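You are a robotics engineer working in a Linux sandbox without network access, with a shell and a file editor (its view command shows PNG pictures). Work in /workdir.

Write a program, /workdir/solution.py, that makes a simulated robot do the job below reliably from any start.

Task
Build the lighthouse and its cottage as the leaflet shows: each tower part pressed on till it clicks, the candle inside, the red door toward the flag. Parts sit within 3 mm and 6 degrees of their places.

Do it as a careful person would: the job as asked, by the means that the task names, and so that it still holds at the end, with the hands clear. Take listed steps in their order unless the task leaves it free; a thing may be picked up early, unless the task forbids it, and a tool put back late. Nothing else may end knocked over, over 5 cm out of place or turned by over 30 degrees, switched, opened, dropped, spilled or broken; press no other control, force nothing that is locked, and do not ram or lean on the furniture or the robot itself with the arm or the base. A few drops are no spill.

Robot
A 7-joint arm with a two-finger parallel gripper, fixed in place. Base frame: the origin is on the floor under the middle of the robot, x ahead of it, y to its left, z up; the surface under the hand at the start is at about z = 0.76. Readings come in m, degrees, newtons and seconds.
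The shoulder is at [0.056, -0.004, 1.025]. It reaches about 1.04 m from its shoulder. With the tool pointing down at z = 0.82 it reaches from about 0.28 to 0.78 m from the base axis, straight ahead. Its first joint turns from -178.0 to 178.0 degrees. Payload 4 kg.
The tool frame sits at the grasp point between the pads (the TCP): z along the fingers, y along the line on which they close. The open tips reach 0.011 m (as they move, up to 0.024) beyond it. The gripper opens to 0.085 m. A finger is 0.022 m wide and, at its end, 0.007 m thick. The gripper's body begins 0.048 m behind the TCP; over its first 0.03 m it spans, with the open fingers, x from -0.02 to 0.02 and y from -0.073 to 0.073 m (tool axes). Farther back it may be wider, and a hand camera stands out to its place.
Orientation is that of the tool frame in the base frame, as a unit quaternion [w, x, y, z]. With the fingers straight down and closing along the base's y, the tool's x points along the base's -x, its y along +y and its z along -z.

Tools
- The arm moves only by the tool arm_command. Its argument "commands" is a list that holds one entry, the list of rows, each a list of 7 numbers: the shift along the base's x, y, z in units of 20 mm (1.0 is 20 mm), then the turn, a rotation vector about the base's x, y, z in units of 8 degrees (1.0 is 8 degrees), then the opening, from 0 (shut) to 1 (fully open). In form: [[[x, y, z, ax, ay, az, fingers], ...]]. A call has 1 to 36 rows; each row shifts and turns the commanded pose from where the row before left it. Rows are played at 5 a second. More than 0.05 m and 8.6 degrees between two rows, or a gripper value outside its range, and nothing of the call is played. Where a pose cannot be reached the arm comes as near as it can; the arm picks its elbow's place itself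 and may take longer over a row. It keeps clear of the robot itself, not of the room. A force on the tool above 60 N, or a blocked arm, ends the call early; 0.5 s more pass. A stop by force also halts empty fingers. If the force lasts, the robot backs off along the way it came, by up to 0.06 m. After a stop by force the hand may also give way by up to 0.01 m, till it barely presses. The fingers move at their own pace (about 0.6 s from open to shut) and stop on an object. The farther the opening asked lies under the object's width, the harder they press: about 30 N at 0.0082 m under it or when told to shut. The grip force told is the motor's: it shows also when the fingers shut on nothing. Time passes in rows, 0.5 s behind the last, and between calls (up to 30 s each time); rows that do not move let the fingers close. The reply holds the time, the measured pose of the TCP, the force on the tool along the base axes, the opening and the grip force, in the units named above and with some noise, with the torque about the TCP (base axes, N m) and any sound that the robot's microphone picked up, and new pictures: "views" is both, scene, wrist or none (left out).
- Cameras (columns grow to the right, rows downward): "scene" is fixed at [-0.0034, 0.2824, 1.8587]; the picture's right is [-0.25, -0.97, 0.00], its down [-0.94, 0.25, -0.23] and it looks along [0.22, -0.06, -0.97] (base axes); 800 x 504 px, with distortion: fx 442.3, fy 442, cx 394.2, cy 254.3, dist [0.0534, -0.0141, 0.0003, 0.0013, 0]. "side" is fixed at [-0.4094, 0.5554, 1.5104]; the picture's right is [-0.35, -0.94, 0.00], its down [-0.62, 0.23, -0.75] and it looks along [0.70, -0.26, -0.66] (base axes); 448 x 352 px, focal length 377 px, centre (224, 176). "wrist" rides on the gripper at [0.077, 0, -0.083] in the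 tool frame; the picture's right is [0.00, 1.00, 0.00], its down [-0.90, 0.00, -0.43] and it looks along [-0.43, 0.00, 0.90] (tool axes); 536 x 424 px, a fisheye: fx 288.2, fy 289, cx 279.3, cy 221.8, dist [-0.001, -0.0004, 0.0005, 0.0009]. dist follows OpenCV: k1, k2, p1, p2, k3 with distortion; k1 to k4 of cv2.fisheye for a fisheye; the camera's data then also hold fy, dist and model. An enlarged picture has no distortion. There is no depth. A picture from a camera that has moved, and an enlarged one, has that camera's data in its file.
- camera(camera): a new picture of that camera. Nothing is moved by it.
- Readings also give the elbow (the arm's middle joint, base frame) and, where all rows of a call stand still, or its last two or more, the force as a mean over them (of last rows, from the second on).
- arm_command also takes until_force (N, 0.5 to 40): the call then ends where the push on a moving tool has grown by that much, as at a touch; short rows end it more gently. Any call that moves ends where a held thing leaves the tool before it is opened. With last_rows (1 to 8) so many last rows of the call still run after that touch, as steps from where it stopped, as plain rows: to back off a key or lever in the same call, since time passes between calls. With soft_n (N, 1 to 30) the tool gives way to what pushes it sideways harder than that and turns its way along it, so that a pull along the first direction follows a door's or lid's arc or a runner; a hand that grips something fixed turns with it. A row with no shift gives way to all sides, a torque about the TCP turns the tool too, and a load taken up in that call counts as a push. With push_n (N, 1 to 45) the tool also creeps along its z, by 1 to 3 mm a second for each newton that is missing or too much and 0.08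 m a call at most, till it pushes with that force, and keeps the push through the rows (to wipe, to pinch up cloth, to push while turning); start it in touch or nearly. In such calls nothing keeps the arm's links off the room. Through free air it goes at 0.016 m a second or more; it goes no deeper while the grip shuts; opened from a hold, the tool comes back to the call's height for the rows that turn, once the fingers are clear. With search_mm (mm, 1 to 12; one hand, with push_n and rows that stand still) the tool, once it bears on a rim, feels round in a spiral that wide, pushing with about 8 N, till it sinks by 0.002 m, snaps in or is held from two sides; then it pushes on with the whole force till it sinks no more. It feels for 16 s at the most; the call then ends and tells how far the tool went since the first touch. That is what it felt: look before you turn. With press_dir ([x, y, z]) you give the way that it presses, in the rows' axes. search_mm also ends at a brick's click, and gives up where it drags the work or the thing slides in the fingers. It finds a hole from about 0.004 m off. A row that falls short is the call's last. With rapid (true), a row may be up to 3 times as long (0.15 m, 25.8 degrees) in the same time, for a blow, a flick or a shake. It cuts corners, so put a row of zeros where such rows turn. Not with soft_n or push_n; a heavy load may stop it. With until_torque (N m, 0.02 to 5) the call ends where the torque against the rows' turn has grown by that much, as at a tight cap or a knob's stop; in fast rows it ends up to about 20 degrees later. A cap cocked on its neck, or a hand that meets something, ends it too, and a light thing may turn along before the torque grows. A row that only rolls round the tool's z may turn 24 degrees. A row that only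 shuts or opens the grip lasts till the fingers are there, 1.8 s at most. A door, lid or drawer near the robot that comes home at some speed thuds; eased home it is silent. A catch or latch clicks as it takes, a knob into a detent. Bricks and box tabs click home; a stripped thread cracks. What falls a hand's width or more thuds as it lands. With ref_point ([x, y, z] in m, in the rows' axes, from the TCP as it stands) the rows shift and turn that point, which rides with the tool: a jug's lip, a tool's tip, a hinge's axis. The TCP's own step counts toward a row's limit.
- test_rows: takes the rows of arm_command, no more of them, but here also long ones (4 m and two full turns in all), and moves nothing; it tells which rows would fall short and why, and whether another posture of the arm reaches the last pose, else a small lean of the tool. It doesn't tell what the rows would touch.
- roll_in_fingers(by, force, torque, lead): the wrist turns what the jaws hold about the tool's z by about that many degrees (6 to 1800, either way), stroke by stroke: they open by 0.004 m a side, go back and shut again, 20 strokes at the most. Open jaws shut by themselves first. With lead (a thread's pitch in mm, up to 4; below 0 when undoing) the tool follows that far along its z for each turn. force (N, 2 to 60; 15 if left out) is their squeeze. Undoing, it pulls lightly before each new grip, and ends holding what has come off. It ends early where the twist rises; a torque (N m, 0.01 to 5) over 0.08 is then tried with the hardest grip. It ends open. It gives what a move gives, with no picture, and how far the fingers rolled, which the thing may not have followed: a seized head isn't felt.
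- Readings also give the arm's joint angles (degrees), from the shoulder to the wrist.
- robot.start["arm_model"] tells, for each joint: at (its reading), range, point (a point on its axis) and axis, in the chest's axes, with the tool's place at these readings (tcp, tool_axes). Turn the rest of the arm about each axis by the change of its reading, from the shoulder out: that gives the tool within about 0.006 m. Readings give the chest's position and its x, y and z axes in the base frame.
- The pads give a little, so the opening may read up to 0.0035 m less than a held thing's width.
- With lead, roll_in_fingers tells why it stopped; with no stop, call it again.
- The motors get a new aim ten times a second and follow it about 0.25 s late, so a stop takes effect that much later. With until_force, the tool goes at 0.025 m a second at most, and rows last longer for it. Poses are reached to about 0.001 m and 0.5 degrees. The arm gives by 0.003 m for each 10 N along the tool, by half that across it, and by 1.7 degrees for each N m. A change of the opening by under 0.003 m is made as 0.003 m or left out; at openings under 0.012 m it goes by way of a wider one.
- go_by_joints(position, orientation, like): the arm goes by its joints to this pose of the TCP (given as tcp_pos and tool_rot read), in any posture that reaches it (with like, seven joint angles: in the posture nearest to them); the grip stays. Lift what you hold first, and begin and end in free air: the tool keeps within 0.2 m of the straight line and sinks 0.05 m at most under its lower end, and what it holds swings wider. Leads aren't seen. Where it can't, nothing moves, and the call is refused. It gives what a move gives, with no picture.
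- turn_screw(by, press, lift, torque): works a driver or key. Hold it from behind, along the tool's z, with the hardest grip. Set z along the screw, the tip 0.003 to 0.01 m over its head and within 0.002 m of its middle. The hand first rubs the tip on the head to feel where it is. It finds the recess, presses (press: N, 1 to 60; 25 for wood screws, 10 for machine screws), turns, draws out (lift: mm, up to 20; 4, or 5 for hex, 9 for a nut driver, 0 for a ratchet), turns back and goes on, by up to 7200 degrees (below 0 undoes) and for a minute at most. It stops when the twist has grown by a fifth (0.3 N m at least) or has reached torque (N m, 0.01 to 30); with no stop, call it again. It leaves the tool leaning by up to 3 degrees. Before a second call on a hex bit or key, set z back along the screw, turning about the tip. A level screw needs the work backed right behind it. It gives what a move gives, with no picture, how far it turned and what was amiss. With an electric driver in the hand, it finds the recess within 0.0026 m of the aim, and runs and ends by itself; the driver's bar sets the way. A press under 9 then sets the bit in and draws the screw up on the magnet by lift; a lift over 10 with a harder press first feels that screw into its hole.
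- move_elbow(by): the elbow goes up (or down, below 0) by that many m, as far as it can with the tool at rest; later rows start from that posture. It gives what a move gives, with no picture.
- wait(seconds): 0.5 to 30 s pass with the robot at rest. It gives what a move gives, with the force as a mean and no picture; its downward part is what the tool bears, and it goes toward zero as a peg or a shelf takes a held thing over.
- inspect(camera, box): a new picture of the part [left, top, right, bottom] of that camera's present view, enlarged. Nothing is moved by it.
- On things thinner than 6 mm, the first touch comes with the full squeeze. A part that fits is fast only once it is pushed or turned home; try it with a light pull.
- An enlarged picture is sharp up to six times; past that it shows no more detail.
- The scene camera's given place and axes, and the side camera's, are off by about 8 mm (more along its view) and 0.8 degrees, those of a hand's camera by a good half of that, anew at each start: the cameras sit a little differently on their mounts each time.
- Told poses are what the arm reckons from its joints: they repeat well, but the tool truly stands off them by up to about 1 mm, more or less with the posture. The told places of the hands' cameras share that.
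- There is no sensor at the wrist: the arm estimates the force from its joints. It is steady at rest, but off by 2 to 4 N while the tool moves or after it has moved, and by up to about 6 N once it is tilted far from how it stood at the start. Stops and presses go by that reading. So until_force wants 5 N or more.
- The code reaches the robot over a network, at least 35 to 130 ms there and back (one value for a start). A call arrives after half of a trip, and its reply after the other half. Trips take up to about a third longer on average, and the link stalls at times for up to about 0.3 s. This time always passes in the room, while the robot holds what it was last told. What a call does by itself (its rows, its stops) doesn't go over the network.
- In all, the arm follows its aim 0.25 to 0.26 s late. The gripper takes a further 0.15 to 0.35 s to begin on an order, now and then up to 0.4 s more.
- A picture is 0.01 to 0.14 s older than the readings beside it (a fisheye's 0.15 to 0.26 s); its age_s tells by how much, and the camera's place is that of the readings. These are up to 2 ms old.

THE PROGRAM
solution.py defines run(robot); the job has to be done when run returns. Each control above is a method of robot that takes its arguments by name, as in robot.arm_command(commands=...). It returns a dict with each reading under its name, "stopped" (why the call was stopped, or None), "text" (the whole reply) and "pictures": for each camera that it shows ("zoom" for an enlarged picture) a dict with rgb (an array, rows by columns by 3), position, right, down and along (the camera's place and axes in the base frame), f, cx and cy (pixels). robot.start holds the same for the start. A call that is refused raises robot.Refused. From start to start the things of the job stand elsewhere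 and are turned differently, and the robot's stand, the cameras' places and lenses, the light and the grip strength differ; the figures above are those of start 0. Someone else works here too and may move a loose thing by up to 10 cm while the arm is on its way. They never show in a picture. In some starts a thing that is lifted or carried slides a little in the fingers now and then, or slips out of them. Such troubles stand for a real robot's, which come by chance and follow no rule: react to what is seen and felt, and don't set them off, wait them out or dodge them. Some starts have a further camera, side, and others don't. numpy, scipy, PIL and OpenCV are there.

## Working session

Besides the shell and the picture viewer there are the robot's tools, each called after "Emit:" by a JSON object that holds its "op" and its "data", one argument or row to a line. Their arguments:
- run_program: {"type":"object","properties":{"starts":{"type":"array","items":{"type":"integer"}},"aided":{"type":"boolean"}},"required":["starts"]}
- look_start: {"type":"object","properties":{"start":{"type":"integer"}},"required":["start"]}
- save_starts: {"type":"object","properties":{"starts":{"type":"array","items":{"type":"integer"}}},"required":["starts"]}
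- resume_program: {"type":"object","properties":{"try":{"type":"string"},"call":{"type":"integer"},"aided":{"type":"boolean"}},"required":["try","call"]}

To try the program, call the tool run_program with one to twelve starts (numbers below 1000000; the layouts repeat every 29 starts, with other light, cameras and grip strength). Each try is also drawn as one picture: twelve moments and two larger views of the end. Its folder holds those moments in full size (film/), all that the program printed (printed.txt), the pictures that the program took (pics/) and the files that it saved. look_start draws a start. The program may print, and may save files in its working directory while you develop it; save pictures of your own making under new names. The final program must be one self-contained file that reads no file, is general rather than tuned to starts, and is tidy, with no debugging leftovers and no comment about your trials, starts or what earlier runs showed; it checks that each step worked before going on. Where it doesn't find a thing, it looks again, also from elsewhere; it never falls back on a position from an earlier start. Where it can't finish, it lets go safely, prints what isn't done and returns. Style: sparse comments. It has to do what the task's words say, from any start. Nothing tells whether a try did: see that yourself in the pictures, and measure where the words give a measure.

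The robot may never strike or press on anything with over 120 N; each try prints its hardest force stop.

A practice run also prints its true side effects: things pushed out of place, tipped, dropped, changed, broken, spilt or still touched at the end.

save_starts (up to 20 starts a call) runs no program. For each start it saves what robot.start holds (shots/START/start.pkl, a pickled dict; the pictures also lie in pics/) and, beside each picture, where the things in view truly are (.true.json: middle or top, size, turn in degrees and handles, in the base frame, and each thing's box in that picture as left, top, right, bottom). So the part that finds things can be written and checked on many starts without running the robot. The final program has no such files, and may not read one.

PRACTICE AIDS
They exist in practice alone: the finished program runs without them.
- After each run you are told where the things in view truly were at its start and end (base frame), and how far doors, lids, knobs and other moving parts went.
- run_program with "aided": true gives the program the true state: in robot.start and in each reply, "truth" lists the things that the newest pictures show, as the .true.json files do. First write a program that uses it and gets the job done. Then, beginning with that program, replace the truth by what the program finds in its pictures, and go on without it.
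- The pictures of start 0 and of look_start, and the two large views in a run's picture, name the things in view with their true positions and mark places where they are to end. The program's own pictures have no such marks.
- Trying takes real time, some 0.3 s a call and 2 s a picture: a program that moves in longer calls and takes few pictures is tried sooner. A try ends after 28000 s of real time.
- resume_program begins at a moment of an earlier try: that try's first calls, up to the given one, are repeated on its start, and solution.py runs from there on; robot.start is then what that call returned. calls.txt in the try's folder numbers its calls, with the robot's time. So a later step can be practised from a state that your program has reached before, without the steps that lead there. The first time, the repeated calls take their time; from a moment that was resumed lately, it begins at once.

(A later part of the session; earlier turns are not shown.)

```bash
cd /workdir && cat src/k_job.py
```

```text
# ---------------------------------------------------------------- the job

TRIES = 20


class Builder:
    def __init__(self, robot):
        self.world = World()
        self.arm = Mover(robot, self.world)
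        self.scout, self.planner = Scout(robot, self.arm, self.world), Planner(self.world, self.arm.model)
        self.part, self.move, self.grasp = None, None, None

    def holding(self):
        return max(self.move.width - 0.0045, 0.002) < self.arm.gap < self.move.width + 0.004

    def held_pose(self):
        return self.arm.pose @ self.grasp.inv()

    def blocked(self, point):
        """Notes a place where something unforeseen is in the way, and gives the Trouble to raise."""
        self.world.littered.append(level(point) + Z * (self.world.table + BOARD_TOP))
        self.scout.stale = True
        return Trouble("something is in the way")

    def back_off(self, stance):
        tool = self.arm.pose
        self.arm.follow([tool.shifted(-stance.back * tool.R[:, 2])], 0.012)

    def reach_for(self, part, move):
        """Brings the open fingers round a part, after a last look at it."""
        arm, take, shape, others = self.arm, move.take, part.shape, self.world.things(part)
        part.failed.append(take.tool)
        arm.opening = take.opening
        arm.travel(take.tool.shifted(-take.back * take.tool.R[:, 2]))
        view = arm.look(part.pose(shape.middle), shape.radius + 0.012)
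        seen = fit(shape, part.pose, [view], (1.5, 1, 0.7, 0.5, 0.3), stiffness_of(1, 3, 2, 1), others)
        if in_sight(shape, seen, view, others) > 0.4:
            if appraise(shape, seen, [view], others) < 0.18 or seen.apart(part.pose)[0] > 0.004:
                raise Trouble("it has moved")
            part.pose = fit(shape, seen, part.views + [view], (0.7, 0.5, 0.3), others=others)
        tool = part.pose @ move.grasp
        way = tool.R[:, 2]
        near = tool.shifted(-0.006 * way)
        arm.settle(tool.shifted(-take.back * way), 0.7 * MM)
        if not arm.follow([near], 0.005, until_force=9):
            arm.creep(way, (near.p - arm.pose.p) @ way)
        if arm.pose.apart(near)[0] < 0.003:
            arm.settle(near, 0.6 * MM)
            arm.creep(way, (tool.p - arm.pose.p) @ way)
        if arm.pose.apart(tool)[0] > 0.0035:
            self.back_off(take)
            raise self.blocked(tool.p)

    def take(self, part, move):
        self.reach_for(part, move)
        arm = self.arm
        arm.grip(0)
        tool = arm.pose
        self.part, self.move = part, move
        self.grasp = Pose(move.grasp.R, part.pose.into(tool.p) - move.grasp.R[:, 1] * (
            (part.pose.into(tool.p) - move.grasp.p) @ move.grasp.R[:, 1]))
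        if not self.holding():
            self.let_go(move.take)
            raise Trouble("the fingers missed it")
        part.handled = True
        part.lose()
        arm.load = self.grasp.into(part.shape.skin[thinned(part.shape.skin, 0.008)])

    def let_go(self, stance):
        """Eases off, opens the fingers and draws back."""
        arm, part = self.arm, self.part
        arm.ease_off()
        part.pose = self.held_pose() if self.holding() else part.pose
        self.part, arm.load = None, arm.load[:0]
        arm.grip(stance.opening)
        if arm.gap < stance.opening - 0.004:
            # the fingers press on something with their backs and would take it along
            arm.grip(arm.gap - 0.004)
        self.back_off(stance)

    def check_grasp(self, view):
        """Finds how the part sits in the fingers; it may have slid."""
        if not self.holding():
            raise Trouble("it slipped out")
        shape, guess, tool = self.part.shape, self.held_pose(), self.arm.pose
        fits = [fit(shape, guess, [view], (1.5, 1, 0.7, 0.5, 0.3, 0.2), stiffness_of(1, 2, 2, 2))]
        if appraise(shape, fits[0], [view]) < 0.4:
            for x, z, degrees in itertools.product((0, -0.005, 0.005), (0, 0.005, 0.01), (0, -12, 12)):
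                start = guess.turned(turn(tool.R[:, 1], degrees), tool.p).shifted(tool.R @ [x, 0, z])
                fits.append(fit(shape, start, [view], (2, 1.5, 1, 0.7, 0.5, 0.3, 0.2), stiffness_of(4, 4, 3, 3)))
        score, pose = max(((appraise(shape, pose, [view]), pose) for pose in fits), key=lambda f: f[0])
        if score < 0.15:
            raise Trouble("it sits askew in the fingers")
        self.grasp = pose.inv() @ tool

    def look_at_load(self):
        view = self.arm.look(self.held_pose()(self.part.shape.middle), self.part.shape.radius + 0.012)
        self.check_grasp(view)
        return view

    def lift(self):
        if not self.arm.follow([self.arm.pose.shifted(Z * 0.025)], 0.008) or not self.holding():
            raise Trouble("it slipped out")

    def hover(self, tool, aside):
        """Carries the part to a pose beside another, or as little above it as keeps the way between them clear."""
        for _ in range(12):
            if self.arm.berth([tool.shifted(aside * share) for share in (0, 0.5, 1)]) > 0.012:
                break
            tool = tool.shifted(Z * 0.008)
        self.arm.travel(tool.shifted(aside))

    def set_down(self, target, stance):
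        """Lowers the part on to the table or a board till that bears it."""
        arm, tool = self.arm, target @ self.grasp
        arm.travel(tool.shifted(Z * 0.045))
        arm.follow([tool.shifted(Z * 0.02)], 0.005, until_force=9)
        arm.creep(-Z, arm.pose.p[2] - tool.p[2] + 0.003)
        if arm.pose.p[2] > tool.p[2] + 0.01:
            arm.ease_off()
            raise self.blocked(tool.p)
        self.let_go(stance)

    def check_spot(self, move):
        """Looks past the part at the place where it is to lie; something may have been put there meanwhile."""
        arm, shape, tool = self.arm, self.part.shape, move.leave.tool
        self.hover(tool.shifted(Z * 0.05), level(tool.R @ [-0.04, np.copysign(0.05, arm.load[:, 1].mean()), 0]))
        view = arm.look(move.target(shape.middle), 0.08)
        points = np.vstack([move.target(shape.skin), tool(hand(move.leave.opening).skin)])
        if litter(view, points[points[:, 2] < self.world.table + 0.05], self.world, [(shape, self.held_pose())]) > 50:
            raise self.blocked(move.target(shape.middle))

    def restage(self, part, move):
        self.take(part, move)
        self.lift()
        self.check_spot(move)
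        self.look_at_load()
        self.set_down(move.target, move.leave)
        part.staged, part.failed = True, []

    def line_up(self, seat):
        """Brings the part just over its seat, given in the island's frame; gives the tool's pose when it is home."""
        arm, world, part = self.arm, self.world, self.part
        for _ in range(3):
            home = world.island @ seat @ self.grasp
            self.hover(home.shifted(Z * (part.entry + HOVER)), -0.05 * part.stands * unit(level(home.R[:, 0])))
            view = arm.look(world.island(seat.p + Z * part.entry), 0.075)
            if not self.scout.check_island(view, [(part.shape, self.held_pose())]):
                continue
            self.look_at_load()
            over = (world.island @ seat @ self.grasp).shifted(Z * (part.entry + 0.005))
            above = Pose(over.R, level(over.p) + Z * arm.pose.p[2])
            if not (arm.follow([above]) and arm.follow([over], 0.005, until_force=9)):
                raise Trouble("it met something over its seat")
            self.look_at_load()
            home = world.island @ seat @ self.grasp
            arm.settle(home.shifted(Z * (part.entry + 0.004)))
            return home
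        raise Trouble("the island keeps moving")

    def slide_on(self, home):
        """Lowers the part on to its seat, feeling for the way in where it catches; tells whether it went on."""
        arm, entry = self.arm, self.part.entry
        for caught in (False, True) * 3:
            height = arm.pose.p[2] - home.p[2]
            if height < 0.43 * entry:
                break
            if not caught:
                arm.creep(-Z, height + 0.003)
            elif height > entry + 0.004 or not self.holding() or not arm.feel_for_hole():
                break
        return arm.pose.p[2] - home.p[2] < 0.43 * entry

    def fit_on(self, part, move):
        """Carries a part to its seat. A slanted view misjudges distance, so later tries aim nearer and farther."""
        arm, seat = self.arm, self.world.island.inv() @ move.target
        slant = level(move.leave.tool.R[:, 2]) @ self.world.island.R
        self.take(part, move)
        self.lift()
        for beyond in (0, -0.002, 0.002):
            if self.slide_on(self.line_up(seat.shifted(slant * beyond))):
                break
            arm.ease_off()
            arm.follow([arm.pose.shifted(Z * 0.02)], 0.005)
        else:
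            raise Trouble("it does not go on")
        self.let_go(move.leave)
        part.pose, part.failed, part.presses = self.world.island @ seat, [], 0

    def press(self, part):
        """Presses on a seated part's top, harder each time, till it clicks."""
        arm, stance = self.arm, self.planner.pressing(part)
        if not stance:
            raise Trouble("the fingers cannot get on to it")
        wanted = 1 + sum(other.clicked for other in self.world.parts if other is not part)
        arm.opening, top = stance.opening, stance.tool
        arm.travel(top.shifted(Z * stance.back))
        if arm.follow([top.shifted(Z * 0.008)], 0.008, until_force=9):
            arm.settle(top.shifted(Z * 0.008))
        arm.creep(-Z, arm.pose.p[2] - top.p[2] + 0.006)
        touched = abs(arm.pose.p[2] - top.p[2]) < 0.004
        if not touched:
            arm.ease_off()
        if not (touched and arm.bear_down(wanted, 40)):
            arm.grip(min(stance.opening, 0.011))
        arm.follow([arm.pose.shifted(Z * stance.back)], 0.012)
        if not touched:
            raise Trouble("its top is not where it should be")
        part.presses += 1
        if part.presses > 1:
            self.mend(wanted)
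        part.clicked = arm.snaps >= wanted

    def mend(self, wanted):
        """A joint lower down that has sprung open shuts only when its own part is pushed."""
        arm = self.arm
        for part in self.world.parts:
            if not part.clicked or arm.snaps >= wanted:
                continue
            self.scout.check_island(*self.scout.views_of(self.world.island.p, 0.14, CLOSE_UP[:1]))
            if stance := self.planner.flanking(part):
                arm.opening, tool = stance.opening, stance.tool
                arm.travel(tool.shifted(-stance.back * tool.R[:, 2]))
                if arm.follow([tool], 0.005, until_force=9):
                    arm.settle(tool)
                    arm.grip(0)
                    arm.bear_down(wanted, 30)
                    arm.grip(stance.opening)
                self.back_off(stance)

    def bring(self, part):
        """Puts a part on its seat or, if the hand cannot do that in one go, lays it ready on a board."""
        planner, staged = self.planner, part.staged
        part.staged = False
        if move := not staged and planner.to_seat(part, 4 if part.stands else 5.5):
            self.fit_on(part, move)
        elif move := not staged and planner.to_board(part, 14):
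            self.restage(part, move)
        elif move := planner.to_seat(part, 10):
            self.fit_on(part, move)
        elif move := planner.to_board(part, 24):
            self.restage(part, move)
        else:
            raise Trouble("the fingers cannot get round it")

    def turn_flag(self, part):
        """Turns the standing flag till the pennant points as in the leaflet. It may spin as the fingers shut."""
        arm, world = self.arm, self.world
        target = Pose(world.island.R, part.pose.p)
        part.pose = Pose(turn(Z, heading(part.pose.R[:, 0])), part.pose.p)
        move = self.planner.move(part, [(target, 0)], 0, 14)
        if not move:
            raise Trouble("the fingers cannot get round it")
        self.take(part, move)
        for _ in range(3):
            tool, guess = arm.pose, self.held_pose()
            view = arm.look(guess(Z * 0.065), 0.05)
            score, seen = max(sightings_at_seat(part, guess, [view], world), key=lambda f: f[0])
            if score > 0.25:
                self.grasp = Pose(turn(Z, heading(seen.R[:, 0])), guess.p).inv() @ tool
            planned = roll_of(move.leave.tool) - roll_of(tool)
            degrees = planned + wrap(heading(target.R[:, 0]) - heading(self.held_pose().R[:, 0]) - planned)
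            if abs(degrees) < 1:
                break
            arm.follow([tool.turned(turn(Z, degrees * share), guess.p) for share in np.linspace(0.2, 1, 5)])
        self.let_go(move.leave)

    def attempt(self, part, degrees):
        """Looks at a part and does the next thing that it needs; tells whether no more is to be done to it."""
        self.scout.catch_up()
        self.scout.locate(part)
        aside, above, tilt, yaw = self.world.misfit(part)
        seated = aside < 0.006 and above < (0.004 if part.clicks else 0.003) and tilt < 6
        if not seated or (part.stands and yaw > degrees):
            self.bring(part)
        elif part.clicks:
            self.press(part)
            if part.reversible and part.strayed and not part.clicked:
                # it may have landed on its top, and only its foot clicks
                part.pose = part.upended(part.pose)
            return part.clicked or part.presses >= 3
        elif yaw > degrees:
            self.turn_flag(part)
        else:
            return True
        return False

    def recover(self):
        """Frees the hand: a part that is still held goes back to where it was taken."""
        part, arm = self.part, self.arm
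        if not part:
            return
        arm.grip(0)
        if arm.gap > 0.002:
            try:
                arm.follow([arm.pose.shifted(Z * 0.02)], 0.008)
                return self.set_down(self.move.take.tool @ self.move.grasp.inv(), self.move.take)
            except Trouble:
                arm.grip(0)
        if arm.gap > 0.002:
            arm.follow([arm.pose.shifted(-Z * 0.35)], 0.005, True, until_force=6)
            arm.creep(-Z, 0.012)
        part.last_at = arm.pose.p
        self.let_go(self.move.take)

    def build(self, part):
        """Works at a part till it is seen to be in place."""
        part.placed, troubles = False, []
        for count in range(TRIES):
            try:
                if self.attempt(part, 3 if count < TRIES / 2 else 5):
                    part.placed, part.views = True, []
                    self.world.move_island(self.world.island)
                    return
            except (Trouble, self.arm.robot.Refused) as trouble:
                self.recover()
                troubles.append(str(trouble))
                if troubles.count(NOWHERE) > 1:
                    break
        raise Trouble(f"the {part.name}: {troubles[-1] if troubles else 'it does not sit right'}")


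def run(robot):
    builder = Builder(robot)
    parts = builder.world.parts
    cottage, flag, roof, *tower = parts
    try:
        # the parts that sit loosely are checked again once the hand has worked beside them
        for part in [cottage, flag, cottage, roof, *tower, flag, roof]:
            builder.build(part)
    except Trouble as trouble:
        print(f"Stopped, {trouble}.")
    for part in parts:
        if not part.placed:
            print(f"Not in place: the {part.name}.")
        elif part.clicks and not part.clicked:
            print(f"In place, but not heard to click: the {part.name}.")
    placed = sum(part.placed for part in parts)
    print(f"{placed} of {len(parts)} parts are in place and {builder.arm.snaps} joints have clicked.")
```

```bash
cd /workdir && cat src/j_scout.py src/h_move.py
```

```text
# ---------------------------------------------------------------- looking round

# where the camera stands: distance, lean away from the robot, lean to its left, roll
ROUND_ISLAND = [(0.21, 0, 0.5, 75), (0.3, -0.2, 0.3, 20), (0.21, 0, -0.5, -75), (0.19, 0, 0, -10)]
FROM_AFAR = [(0.42, 0, 0.35, 0), (0.42, 0, -0.35, 0)]
CLOSE_UP = [(0.2, -0.2, 0.6, 40), (0.2, -0.2, -0.6, -40)]
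OVERHEAD = (0.4, 0, 0, 0)
SCAN = 0.23
NOWHERE = "it is nowhere in sight"


class Scout:
    """Takes the camera round and keeps the world up to date."""

    def __init__(self, robot, arm, world):
        self.robot, self.arm, self.world = robot, arm, world
        self.surveyed, self.stale = False, True

    def visit(self, point, stop):
        distance, away, left, roll = stop
        out = unit(level(point))
        pose = self.arm.vantage(point, distance, Z + away * out + left * np.cross(Z, out), roll)
        if pose:
            self.arm.travel(pose)
        return pose is not None

    def views_of(self, point, half, stops):
        views = [self.arm.look(point, half) for stop in stops if self.visit(point, stop)]
        if not views:
            raise Trouble("the camera cannot get there")
        return views

    def overviews(self):
        """Views of the table: from the fixed cameras, then from the hand at several headings."""
        for name, picture in self.robot.start["pictures"].items():
            if name != "wrist":
                corners = [0, 0, *picture["rgb"].shape[1::-1]]
                yield View(self.robot.inspect(camera=name, box=corners)["pictures"]["zoom"])
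        for degrees in (0, 40, 80, -40, -80):
            if self.visit(turn(Z, degrees) @ X * 0.55 + Z * self.world.table, OVERHEAD):
                yield self.arm.look_wide()

    def find_island(self):
        """Finds the island and gauges the hand camera by it. Gives the overview in which it showed."""
        height = self.world.table + GRASS
        for overview in self.overviews():
            for spot in spot_grass(overview, height):
                if not self.visit(spot, OVERHEAD):
                    continue
                spots = spot_grass(self.arm.look_wide(), height)
                spot = min(spots or [spot], key=lambda other: np.linalg.norm(other - spot))
                view = self.arm.look(spot, 0.14)
                pose, score = sight_island(ISLAND, view, spot, 0.045, range(0, 360, 5))
                if score > 0.3 and self.gauge(view, pose):
                    return overview
        raise Trouble("the island is not in sight")

    def gauge(self, view, pose):
        """Finds how the camera sits on the hand and what colour cast it has; tells whether that worked."""
        arm, world = self.arm, self.world
        world.move_island(pose)
        sightings = [(view, view.pose.inv() @ pose)]
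        for stop in ROUND_ISLAND:
            if self.visit(pose.p, stop):
                view = arm.look(pose.p, 0.09)
                seen, score = sight_island(ISLAND, view, level(pose.p) + Z * (world.table + GRASS), 0.018,
                                           [heading(pose.R[:, 0])])
                if score > 0.3:
                    sightings.append((view, view.pose.inv() @ seen))
        if len(sightings) < 4:
            return False
        arm.mount, island = calibrate(sightings, world.table)
        arm.cast = np.median([view.cast_by("grass", island(LAWN)) for view, _ in sightings], 0)
        world.move_island(island)
        world.table = island.p[2] - GRASS
        return True

    def refit_island(self, views, others):
        """Follows a small shift of the island; tells whether the views show it there."""
        world, shape = self.world, self.world.assembly()
        pose = fit(shape, world.island, views, (2, 1.5, 1, 0.7, 0.5, 0.3, 0.2), stiffness_of(0.01, 0.5, 3, 0.5), others)
        seen = appraise(shape, pose, views, others, False) > 0.3
        if seen:
            world.move_island(pose)
        return seen

    def check_island(self, view, held=()):
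        """Refits the island where it was, or else looks for it again; tells whether it had stayed."""
        world, shape = self.world, self.world.assembly()
        if self.refit_island([view], held):
            return True
        for stop in (OVERHEAD, *FROM_AFAR):
            if not self.visit(world.island.p, stop):
                continue
            view = self.arm.look(world.island.p, 0.22)
            last = world.island.p
            spots = [spot for spot in spot_grass(view, last[2]) if np.linalg.norm(spot - last) < 0.2]
            for spot in spots[:1] + [last]:
                pose, score = sight_island(shape, self.arm.look(spot, 0.15), spot, 0.045, range(0, 360, 5))
                if score > 0.3:
                    world.move_island(Pose(pose.R, level(pose.p) + Z * last[2]))
                    return False
        raise Trouble("the island is not in sight")

    def note_board(self, views, near, spread, yaws):
        """Takes note of a board near a point, and of the block on it, if the views show them."""
        world = self.world
        score, board = sight_flat(BOARD_ON_CLOTH, views, level(near) + Z * world.table, spread, yaws, 0.005)
        if score > 0.5:
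            world.boards = [other for other in world.boards if np.linalg.norm(other.p - board.p) > 0.2] + [board]
            score, holder = sight_flat(HOLDER, views, board.p, 0.125, [heading(board.R[:, 0])], 0.003)
            world.holder = holder if score > 0.4 else world.holder

    def survey(self):
        """Finds the island, the boards and as many parts as show on and round the boards."""
        world, scenes = self.world, []
        overview = self.find_island()
        side = np.cross(Z, unit(level(world.island.p)))
        for shift in (0, 0.3, -0.3):
            wide = self.arm.look_wide() if self.visit(world.island.p + shift * side, OVERHEAD) else overview
            world.map_table([wide])
            for _, rough in spot_boards([wide] if shift else [overview, wide], world.island.p, world.table):
                if all(np.linalg.norm(rough.p - board.p) > 0.15 for board in world.boards):
                    views = self.views_of(rough.p, SCAN, FROM_AFAR)
                    self.note_board(views, rough.p, 0.05, heading(rough.R[:, 0]) + np.r_[-8:9:4, 82:99:4])
                    world.map_table(views)
                    scenes.append((views, rough.p, SCAN))
            if len(world.boards) > 1:
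                break
        take_stock(world.parts, scenes, world)
        self.surveyed = True

    def catch_up(self):
        """At first, and after a surprise, makes sure that every part is accounted for."""
        if not self.stale:
            return
        if self.surveyed:
            with contextlib.suppress(Trouble):
                self.update(self.scan(self.world.littered[-1]))
        else:
            self.survey()
        self.stale = False
        for part in self.world.parts:
            if part.doubtful or not part.pose:
                with contextlib.suppress(Trouble):
                    self.locate(part)

    def review(self, views, but=None):
        """Updates the loose parts that the views should show."""
        for part in self.world.parts:
            if part.pose and not part.placed and part is not but and not still_there(part, views, self.world):
                part.lose()

    def scan(self, centre):
        world = self.world
        views = self.views_of(centre, SCAN, FROM_AFAR)
        for board in list(world.boards):
            if np.linalg.norm(board.p - centre) < 0.15 and edge_score(BOARD_ON_CLOTH, board, views) < 0.45:
                self.note_board(views, board.p, 0.12, heading(board.R[:, 0]) + np.r_[-44:45:4])
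        world.map_table(views)
        self.review(views)
        return views, centre, SCAN

    def update(self, scene):
        take_stock([part for part in self.world.parts if not part.pose], [scene], self.world)

    def haunts(self, part):
        """The places to look for a part: where it was last, the boards, the island, then along the table."""
        world = self.world
        side = np.cross(Z, unit(level(world.island.p))) if len(world.boards) < 2 else unit(
            world.boards[0].p - world.boards[1].p)
        places = [board.p for board in world.boards] + [world.island.p + shift * side for shift in (0, 0.55, -0.55)]
        if part.last_at is not None:
            places = [part.last_at] + sorted(places, key=lambda place: np.linalg.norm(place - part.last_at))
        return [level(place) + Z * (world.table + BOARD_TOP) for place in places]

    def confirm(self, part):
        """Looks closely at a part; tells whether it is where it was thought to be."""
        world, shape = self.world, part.shape
        centre, others = part.pose(shape.middle), world.things(part)
        views = self.views_of(centre, max(0.07, shape.radius + 0.025), CLOSE_UP)
        self.review(views, part)
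        if world.at_seat(part):
            found = sightings_at_seat(part, part.pose, views, world)
        else:
            pose = fit(shape, part.pose, views, np.geomspace(3, 0.3, 9), others=others)
            found = sightings_of(part, views, centre, 0.021, world) + [(credit(part, pose, views, world), pose)]
        score, pose = max(found, key=lambda f: f[0])
        if score < 0.25:
            part.not_at.append(centre)
            part.lose()
            return False
        if part.reversible and pose.R[:, 2] @ part.pose.R[:, 2] < 0:
            pose = part.upended(pose)
        part.pose, part.views, part.doubtful = pose, views, False
        if world.at_seat(part):
            self.refit_island(views, [(shape, pose)])
        if part.marks is not None:
            self.face(part, views)
        return True

    def face(self, part, views):
        """Tells the turn of a part by its windows, or by its door, for which a long wall has to show."""
        pose, margin = face_marks(part, part.pose, views, self.world.things(part))
        centre = pose(part.shape.middle)
        out = unit(level(centre))
        for normal in sorted((pose.R[:, 1], -pose.R[:, 1]), key=lambda normal: normal @ out):
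            stop = (0.22, 0.65 * normal @ out, 0.65 * normal @ np.cross(Z, out), 0)
            if not part.round and margin < 0.6 and self.visit(centre, stop):
                views = views + [self.arm.look(centre, 0.05)]
                pose, margin = face_marks(part, pose, views, self.world.things(part))
        part.pose = pose

    def locate(self, part):
        """Makes sure of a loose part's pose, hunting for it if need be."""
        world, was_at_seat = self.world, part.pose and self.world.at_seat(part)
        if part.pose and self.confirm(part):
            return
        if part.handled:
            part.strayed = True
            stayed = self.check_island(*self.views_of(world.island.p, 0.14, [OVERHEAD]))
            if not (stayed and was_at_seat):
                last_at, part.pose = part.last_at, world.island @ part.seat
                if self.confirm(part):
                    return
                part.last_at = last_at
        for centre in self.haunts(part):
            try:
                scene = self.scan(centre)
            except Trouble:
                continue
            for _ in range(3):
                self.update(scene)
                if not part.pose:
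                    break
                if self.confirm(part):
                    return
        part.not_at.clear()
        raise Trouble(NOWHERE)


# ---------------------------------------------------------------- getting about

DOWN = np.diag([1.0, -1, -1])
HOVER = 0.025


def hand_turn(direction, roll, at):
    """The tool's axes for fingers along direction; at roll 0 the camera is on the side away from the robot."""
    return swing(-Z, direction) @ turn(Z, heading(at) + roll) @ DOWN


def roll_of(pose):
    return wrap(heading(swing(pose.R[:, 2], -Z) @ pose.R[:, 0]) - heading(pose.p))


class Mover(Arm):
    """Takes the hand, and what it holds, round the known things."""

    def __init__(self, robot, world):
        super().__init__(robot)
        self.world, self.load = world, np.zeros((0, 3))

    def route(self, goal, floor, whole_turn):
        start = self.pose
        roll, rolled = roll_of(start), roll_of(goal) + whole_turn - roll_of(start)
        first, last = start.R[:, 2], goal.R[:, 2]
        n = min(int(max(start.apart(goal)[0] / 0.035, abs(rolled) / 14, angle(first, last) / 7)) + 1, 33)
        poses = []
        for share in np.linspace(0, 1, n + 1):
            p = start.p + (goal.p - start.p) * share
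            p[2] = max(p[2], floor)
            poses.append(self.model.pulled_in(Pose(hand_turn(unit(first + (last - first) * share),
                                                             roll + rolled * share, p), p)))
        return poses

    def berth(self, poses, above=0.0):
        """How far the hand and its load stay from the known things, and from a height above the table."""
        points = hand_cloud(round(max(self.gap, self.opening) / MM))[0]
        points = np.vstack([points[thinned(points, 0.012)], self.load])
        points = np.vstack([pose(points) for pose in poses])
        return min(self.world.room(points, self.world.bodies()).min(), points[:, 2].min() - self.world.table - above)

    def untwist(self):
        """Rises clear of everything and takes up the arm's plain posture."""
        shoulder = level(self.model.points[1])
        at = shoulder + 0.46 * unit(level(self.pose.p) - shoulder) + Z * (self.world.table + 0.4)
        self.follow([self.model.pulled_in(Pose(self.pose.R, level(self.pose.p) + Z * at[2]))], 0.03)
        if self.pose.p[2] > at[2] - 0.11:
            self.change_posture(Pose(hand_turn(-Z, 0, at), at))

    def find_way(self, goal):
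        """The lowest clear way to a pose that the arm can follow, or None."""
        low = min(self.pose.p[2], goal.p[2])
        for whole_turn in (0, -360 * np.sign(roll_of(goal) - roll_of(self.pose))):
            for floor in low + np.arange(0, 0.36, 0.02):
                poses = self.route(goal, floor, whole_turn)
                if self.berth(poses, 0.03) >= 0.025:
                    break
            if self.can_follow(poses + [goal]):
                return poses + [goal]
        return None

    def travel(self, goal):
        if (self.joints[1] < 0 or abs(self.joints[2]) > 45 or abs(self.joints[4]) > 115) and not len(self.load):
            self.untwist()
        poses = self.find_way(goal)
        if not poses:
            self.untwist()
            poses = self.find_way(goal)
        if not poses:
            raise Trouble("the arm finds no way")
        if not self.follow(poses, 0.036):
            raise Trouble("the arm was stopped on its way")

    def vantage(self, point, distance, side, roll):
        """A pose from which the camera sees a point from about that side, or None."""
        for pull, farther, extra in itertools.product((0, 0.15, -0.2, 0.3, -0.4, 0.45, 0.6, 0.8), (1, 1.25),
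                                                      (0, 35, -35)):
            back = unit(unit(side) - pull * unit(level(point)))
            R = hand_turn(-back, roll + extra, point) @ turn(Y, 12)
            pose = Pose(R, point + back * distance * farther - R @ CAMERA.p)
            joints = self.model.solve(pose)
            if joints is not None and strain(joints) < 0.5 and self.berth([pose]) > 0.025:
                return pose
        return None
```

Emit:
{"op": "run_program", "data": {
  "starts": [5032,2154,2054,2080,2086,2002],
  "aided": true
}}

```text
start 5032: the program ran to its end; ended at 344 s after 193 calls; force stops 0; side effects: none; picture: runs/059_start5032/film.png
truly, at the start (base frame, m): rocky island middle [0.463, 0.439, 0.78], turned -38.0 degrees; battery candle middle [0.667, 0.255, 0.785], turned 140.0 degrees; white cottage middle [0.719, 0.09, 0.787], turned -37.0 degrees; blue cottage roof middle [0.758, 0.15, 0.782], turned 117.0 degrees; yellow flag pole middle [0.785, 0.232, 0.773], turned -22.0 degrees; large white storey middle [0.366, 0.617, 0.788], turned -101.0 degrees; large red storey middle [0.131, 0.715, 0.788], turned 77.0 degrees; small white storey middle [0.191, 0.577, 0.786], turned -87.0 degrees; small red storey middle [0.257, 0.523, 0.786], turned -111.0 degrees; blue gallery middle [0.259, 0.662, 0.781], turned -79.0 degrees; clear lantern middle [0.624, 0.296, 0.788], turned -150.0 degrees; red dome middle [0.631, 0.149, 0.788], turned -8.0 degrees; cottage board middle [0.687, 0.232, 0.775], turned -46.0 degrees
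truly, at the end (base frame, m): rocky island middle [0.463, 0.439, 0.78], turned -38.0 degrees; battery candle middle [0.668, 0.255, 0.785], turned 140.0 degrees; white cottage middle [0.72, 0.09, 0.787], turned -37.0 degrees; blue cottage roof middle [0.759, 0.15, 0.782], turned 116.0 degrees; yellow flag pole middle [0.458, 0.38, 0.822], turned -37.0 degrees; large white storey middle [0.366, 0.617, 0.788], turned -101.0 degrees; large red storey middle [0.131, 0.715, 0.788], turned 77.0 degrees; small white storey middle [0.191, 0.577, 0.786], turned -87.0 degrees; small red storey middle [0.257, 0.523, 0.786], turned -111.0 degrees; blue gallery middle [0.259, 0.662, 0.781], turned -79.0 degrees; clear lantern middle [0.625, 0.296, 0.788], turned -150.0 degrees; red dome middle [0.631, 0.149, 0.788], turned -8.0 degrees; cottage board middle [0.688, 0.232, 0.775], turned -46.0 degrees; lighthouse leaflet middle [0.664, 0.636, 0.893], turned -45.0 degrees; tower board middle [0.259, 0.694, 0.764], turned -42.0 degrees

start 2154: the program ran to its end; ended at 14 s after 10 calls; force stops 0; side effects: none; picture: runs/059_start2154/film.png
truly, at the start (base frame, m): rocky island middle [0.369, 0.513, 0.78], turned -47.0 degrees; battery candle middle [0.613, 0.242, 0.785], turned -54.0 degrees; white cottage middle [0.553, 0.432, 0.787], turned -65.0 degrees; blue cottage roof middle [0.643, 0.165, 0.781], turned -104.0 degrees; yellow flag pole middle [0.629, 0.362, 0.77], turned 92.0 degrees; large white storey middle [0.26, 0.709, 0.788], turned -42.0 degrees; large red storey middle [0.016, 0.717, 0.788], turned -65.0 degrees; small white storey middle [0.161, 0.783, 0.788], turned 101.0 degrees; small red storey middle [0.208, 0.612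, 0.788], turned 124.0 degrees; blue gallery middle [0.116, 0.656, 0.781], turned 122.0 degrees; clear lantern middle [0.533, 0.314, 0.788], turned 36.0 degrees; red dome middle [0.502, 0.206, 0.788], turned 1.0 degrees
truly, at the end (base frame, m): rocky island middle [0.369, 0.513, 0.78], turned -47.0 degrees; battery candle middle [0.613, 0.242, 0.785], turned -54.0 degrees; white cottage middle [0.553, 0.432, 0.787], turned -65.0 degrees; blue cottage roof middle [0.643, 0.165, 0.781], turned -104.0 degrees; yellow flag pole middle [0.629, 0.362, 0.77], turned 92.0 degrees; large white storey middle [0.26, 0.709, 0.788], turned -42.0 degrees; large red storey middle [0.016, 0.717, 0.788], turned -65.0 degrees; small white storey middle [0.161, 0.783, 0.788], turned 101.0 degrees; small red storey middle [0.208, 0.612, 0.788], turned 124.0 degrees; blue gallery middle [0.116, 0.656, 0.781], turned 122.0 degrees; clear lantern middle [0.533, 0.314, 0.788], turned 36.0 degrees; red dome middle [0.502, 0.206, 0.788], turned 1.0 degrees; lighthouse leaflet middle [0.558, 0.672, 0.893], turned -45.0 degrees; tower board middle [0.164, 0.715, 0.764], turned -42.0 degrees; cottage board middle [0.561, 0.283, 0.775], turned -49.0 degrees

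start 2054: the program ran to its end; ended at 303 s after 161 calls; force stops 0; side effects: none; picture: runs/059_start2054/film.png
truly, at the start (base frame, m): rocky island middle [0.417, 0.436, 0.78], turned -126.0 degrees; battery candle middle [0.573, 0.115, 0.785], turned -41.0 degrees; white cottage middle [0.624, 0.257, 0.787], turned 3.0 degrees; blue cottage roof middle [0.645, 0.105, 0.782], turned 60.0 degrees; yellow flag pole middle [0.799, 0.201, 0.776], turned -174.0 degrees; large white storey middle [0.281, 0.658, 0.788], turned -45.0 degrees; large red storey middle [0.067, 0.693, 0.788], turned -82.0 degrees; small white storey middle [0.128, 0.786, 0.788], turned 40.0 degrees; small red storey middle [0.211, 0.526, 0.788], turned -22.0 degrees; blue gallery middle [0.154, 0.624, 0.781], turned -113.0 degrees; clear lantern middle [0.542, 0.324, 0.788], turned -1.0 degrees; red dome middle [0.543, 0.2, 0.788], turned 150.0 degrees; tower board middle [0.185, 0.669, 0.764], turned -45.0 degrees
truly, at the end (base frame, m): rocky island middle [0.417, 0.436, 0.78], turned -126.0 degrees; battery candle middle [0.573, 0.115, 0.785], turned -41.0 degrees; white cottage middle [0.624, 0.257, 0.787], turned 3.0 degrees; blue cottage roof middle [0.645, 0.105, 0.782], turned 60.0 degrees; yellow flag pole middle [0.358, 0.439, 0.822], turned -126.0 degrees; large white storey middle [0.281, 0.658, 0.788], turned -45.0 degrees; large red storey middle [0.067, 0.693, 0.788], turned -82.0 degrees; small white storey middle [0.128, 0.786, 0.788], turned 40.0 degrees; small red storey middle [0.211, 0.526, 0.788], turned -22.0 degrees; blue gallery middle [0.154, 0.624, 0.781], turned -113.0 degrees; clear lantern middle [0.542, 0.324, 0.788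], turned -1.0 degrees; red dome middle [0.543, 0.2, 0.788], turned 150.0 degrees; tower board middle [0.185, 0.669, 0.764], turned -45.0 degrees; cottage board middle [0.616, 0.239, 0.775], turned -46.0 degrees; lighthouse leaflet middle [0.594, 0.636, 0.893], turned -45.0 degrees

start 2080: the program ran to its end; ended at 305 s after 171 calls; force stops 0; side effects: none; picture: runs/059_start2080/film.png
truly, at the start (base frame, m): rocky island middle [0.419, 0.288, 0.78], turned -137.0 degrees; battery candle middle [0.781, 0.104, 0.785], turned 24.0 degrees; white cottage middle [0.624, 0.112, 0.787], turned 141.0 degrees; blue cottage roof middle [0.722, -0.074, 0.78], turned -31.0 degrees; yellow flag pole middle [0.756, 0.205, 0.764], turned 35.0 degrees; large white storey middle [0.324, 0.46, 0.788], turned 67.0 degrees; large red storey middle [0.099, 0.549, 0.788], turned 56.0 degrees; small white storey middle [0.157, 0.639, 0.786], turned 128.0 degrees; small red storey middle [0.147, 0.416, 0.788], turned -158.0 degrees; blue gallery middle [0.222, 0.503, 0.781], turned -48.0 degrees; clear lantern middle [0.582, 0.164, 0.788], turned 35.0 degrees; red dome middle [0.588, 0.05, 0.788], turned 120.0 degrees; lighthouse leaflet middle [0.629, 0.46, 0.893], turned -45.0 degrees; cottage board middle [0.655, 0.069, 0.775], turned -45.0 degrees
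truly, at the end (base frame, m): rocky island middle [0.419, 0.288, 0.78], turned -137.0 degrees; battery candle middle [0.781, 0.104, 0.785], turned 24.0 degrees; white cottage middle [0.624, 0.112, 0.787], turned 141.0 degrees; blue cottage roof middle [0.722, -0.074, 0.78], turned -31.0 degrees; yellow flag pole middle [0.361, 0.303, 0.822], turned -138.0 degrees; large white storey middle [0.324, 0.46, 0.788], turned 67.0 degrees; large red storey middle [0.099, 0.549, 0.788], turned 56.0 degrees; small white storey middle [0.157, 0.639, 0.786], turned 128.0 degrees; small red storey middle [0.147, 0.416, 0.788], turned -158.0 degrees; blue gallery middle [0.222, 0.503, 0.781], turned -48.0 degrees; clear lantern middle [0.582, 0.164, 0.788], turned 35.0 degrees; red dome middle [0.588, 0.05, 0.788], turned 120.0 degrees; tower board middle [0.222, 0.503, 0.764], turned -48.0 degrees; lighthouse leaflet middle [0.629, 0.46, 0.893], turned -45.0 degrees; cottage board middle [0.655, 0.069, 0.775], turned -45.0 degrees

start 2086: the program ran to its end; ended at 243 s after 138 calls; force stops 0; side effects: none; picture: runs/059_start2086/film.png
truly, at the start (base frame, m): rocky island middle [0.395, 0.417, 0.78], turned -132.0 degrees; battery candle middle [0.515, 0.248, 0.785], turned 82.0 degrees; white cottage middle [0.619, 0.171, 0.787], turned 108.0 degrees; blue cottage roof middle [0.587, 0.068, 0.782], turned 155.0 degrees; yellow flag pole middle [0.481, 0.302, 0.772], turned 115.0 degrees; large white storey middle [0.26, 0.63, 0.788], turned -42.0 degrees; large red storey middle [0.089, 0.747, 0.788], turned -94.0 degrees; small white storey middle [0.112, 0.605, 0.788], turned -149.0 degrees; small red storey middle [0.16, 0.524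, 0.788], turned 175.0 degrees; blue gallery middle [0.013, 0.66, 0.781], turned 159.0 degrees; clear lantern middle [0.547, 0.359, 0.788], turned 25.0 degrees; red dome middle [0.482, 0.173, 0.788], turned -94.0 degrees; tower board middle [0.166, 0.657, 0.764], turned -44.0 degrees
truly, at the end (base frame, m): rocky island middle [0.395, 0.417, 0.78], turned -132.0 degrees; battery candle middle [0.515, 0.248, 0.785], turned 82.0 degrees; white cottage middle [0.619, 0.171, 0.787], turned 108.0 degrees; blue cottage roof middle [0.587, 0.068, 0.782], turned 155.0 degrees; yellow flag pole middle [0.336, 0.425, 0.822], turned -132.0 degrees; large white storey middle [0.26, 0.63, 0.788], turned -42.0 degrees; large red storey middle [0.089, 0.747, 0.788], turned -94.0 degrees; small white storey middle [0.112, 0.605, 0.788], turned -149.0 degrees; small red storey middle [0.16, 0.524, 0.788], turned 175.0 degrees; blue gallery middle [0.013, 0.66, 0.781], turned 159.0 degrees; clear lantern middle [0.547, 0.359, 0.788], turned 25.0 degrees; red dome middle [0.482, 0.173, 0.788], turned -94.0 degrees; lighthouse leaflet middle [0.558, 0.601, 0.893], turned -45.0 degrees; cottage board middle [0.571, 0.205, 0.775], turned -50.0 degrees; tower board middle [0.166, 0.657, 0.764], turned -44.0 degrees

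start 2002: the program ran to its end; ended at 573 s after 302 calls; force stops 0; side effects: none; picture: runs/059_start2002/film.png
truly, at the start (base frame, m): rocky island middle [0.479, 0.396, 0.78], turned -37.0 degrees; battery candle middle [0.66, 0.108, 0.785], turned 155.0 degrees; white cottage middle [0.689, 0.198, 0.787], turned -149.0 degrees; blue cottage roof middle [0.724, 0.036, 0.782], turned 50.0 degrees; yellow flag pole middle [0.791, 0.105, 0.77], turned 72.0 degrees; large white storey middle [0.351, 0.623, 0.788], turned -43.0 degrees; large red storey middle [0.198, 0.643, 0.788], turned 170.0 degrees; small white storey middle [0.161, 0.722, 0.788], turned -149.0 degrees; small red storey middle [0.298, 0.467, 0.787], turned -80.0 degrees; blue gallery middle [0.175, 0.529, 0.779], turned -133.0 degrees; clear lantern middle [0.717, 0.287, 0.788], turned 13.0 degrees; red dome middle [0.587, 0.12, 0.788], turned -135.0 degrees
truly, at the end (base frame, m): rocky island middle [0.479, 0.396, 0.78], turned -37.0 degrees; battery candle middle [0.66, 0.108, 0.785], turned 155.0 degrees; white cottage middle [0.689, 0.198, 0.787], turned -149.0 degrees; blue cottage roof middle [0.724, 0.036, 0.782], turned 50.0 degrees; yellow flag pole middle [0.475, 0.337, 0.822], turned -37.0 degrees; large white storey middle [0.351, 0.623, 0.788], turned -43.0 degrees; large red storey middle [0.198, 0.643, 0.788], turned 170.0 degrees; small white storey middle [0.161, 0.722, 0.788], turned -149.0 degrees; small red storey middle [0.298, 0.467, 0.787], turned -80.0 degrees; blue gallery middle [0.175, 0.529, 0.779], turned -133.0 degrees; clear lantern middle [0.717, 0.287, 0.788], turned 13.0 degrees; red dome middle [0.587, 0.12, 0.788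], turned -135.0 degrees; cottage board middle [0.691, 0.175, 0.775], turned -45.0 degrees; lighthouse leaflet middle [0.664, 0.566, 0.893], turned -45.0 degrees; tower board middle [0.255, 0.631, 0.764], turned -43.0 degrees
```

```bash
cd /workdir && for d in runs/059_*; do echo "== $d"; grep -h "BLOCK\|LITTER\|TROUBLE\|scan\|RESTAGED\|LOST\|Trace\|Stopped" $d/printed.txt | cut -c1-200; done; echo; cat runs/059_start2154/printed.txt | cut -c1-220 | head -40; cat runs/059_start2154/calls.txt | cut -c1-200
```

```text
== runs/059_start2002
  51  104 BLOCK at [710.4 295.9 768.7]
  69  129 TROUBLE in travel : the arm finds no way
  69  129 TROUBLE in attempt : the arm finds no way
 103  182 TROUBLE in travel : the arm finds no way
 103  182 TROUBLE in attempt : the arm finds no way
 137  233 TROUBLE in travel : the arm finds no way
 137  233 TROUBLE in attempt : the arm finds no way
 166  284  LITTER 712 [713.7 306.4 783.4]
 166  284 TROUBLE in attempt : something is in the way
 184  314  scan [722.2 289.1 769.4] ['lantern']
 190  337  LOST lantern
 196  345  LOST candle
 196  345  scan [684.8 419.8 769.4] ['candle', 'lantern']
 202  370  LOST lantern
 208  398  LOST lantern
 232  457  LITTER 4 [259.3 560.5 784.4]
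 243  472  RESTAGED flag
Stopped, enough.
== runs/059_start2054
  38   85 BLOCK at [555.4 305.7 768.9]
  50  106  LITTER 440 [556.8 308.7 784.1]
  50  106 TROUBLE in attempt : something is in the way
  68  136  scan [551.3 303.3 769.1] ['lantern']
  87  174  LITTER 0 [626.4 351.9 783.7]
  98  190  RESTAGED flag
Stopped, enough.
== runs/059_start2080
  46   99 BLOCK at [575.3 166.9 769.2]
  59  121  LITTER 356 [584. 172. 792.]
  59  121 TROUBLE in attempt : something is in the way
  77  147  scan [568.5 178.7 769.7] ['lantern']
 101  199  LITTER 0 [666.7 192.4 783.9]
 112  214  RESTAGED flag
Stopped, enough.
== runs/059_start2086
  38   79 BLOCK at [533.7 336.6 769. ]
  51  102  LITTER 156 [540.1 325.6 791.7]
  51  102 TROUBLE in attempt : something is in the way
  69  127  scan [521.9 329.8 769.3] ['lantern']
  88  162  LITTER 0 [624.7 279.  783. ]
  99  177  RESTAGED flag
Stopped, enough.
== runs/059_start2154
  10   14 TROUBLE in travel : the arm was stopped on its way
  10   14 TROUBLE in survey : the arm was stopped on its way
Stopped, the arm was stopped on its way.
== runs/059_start5032
  38   83 BLOCK at [616.7 294.5 769. ]
  50  104  LITTER 1152 [624.8 300.5 791.7]
  50  104 TROUBLE in attempt : something is in the way
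  68  130  scan [623.5 282.7 769.3] ['lantern']
  85  163  LITTER 264 [589.3 255.  784.4]
  85  163 TROUBLE in attempt : something is in the way
 103  189  scan [577.1 231.2 769.3] ['flag']
 119  220  LITTER 0 [696.8 359.6 784.4]
 130  236  RESTAGED flag
Stopped, enough.

  10   14    stop: row 12: the arm was blocked (arm near the robot's body) heard: None F [1.2, 0.4, 0.6] gap 0.085
  10   14 TROUBLE in travel : the arm was stopped on its way
  10   14 TROUBLE in survey : the arm was stopped on its way
Stopped, the arm was stopped on its way.
Not in place: the cottage.
Not in place: the flag.
Not in place: the roof.
Not in place: the large white storey.
Not in place: the large red storey.
Not in place: the small white storey.
Not in place: the small red storey.
Not in place: the gallery.
Not in place: the candle.
Not in place: the lantern.
Not in place: the dome.
0 of 11 parts are in place and 0 joints have clicked.
  10   14 END cpu 2 ['cottage', 'flag', 'roof', 'large white storey', 'large red storey', 'small white storey', 'small red storey', 'gallery', 'candle', 'lantern', 'dome']
  10   14 FINAL cot 155/-22/0/-18 fla 290/-53/90/139 roo 396/-52/13/-57 lws 173/-26/0/5 lrs 365/-58/0/0 sws 290/-90/0/-32 srs 147/-122/0/0 gal 249/-153/0/0 can 415/-172/0/0 lan 308/-171/0/0 dom 385/-202/0/0






















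1 0.1 s inspect
2 0.4 s test_rows
3 5.9 s arm_command
4 6.0 s inspect
5 6.0 s inspect
6 7.0 s test_rows
7 10.6 s arm_command
8 10.6 s inspect
9 10.8 s test_rows
10 13.7 s arm_command
```

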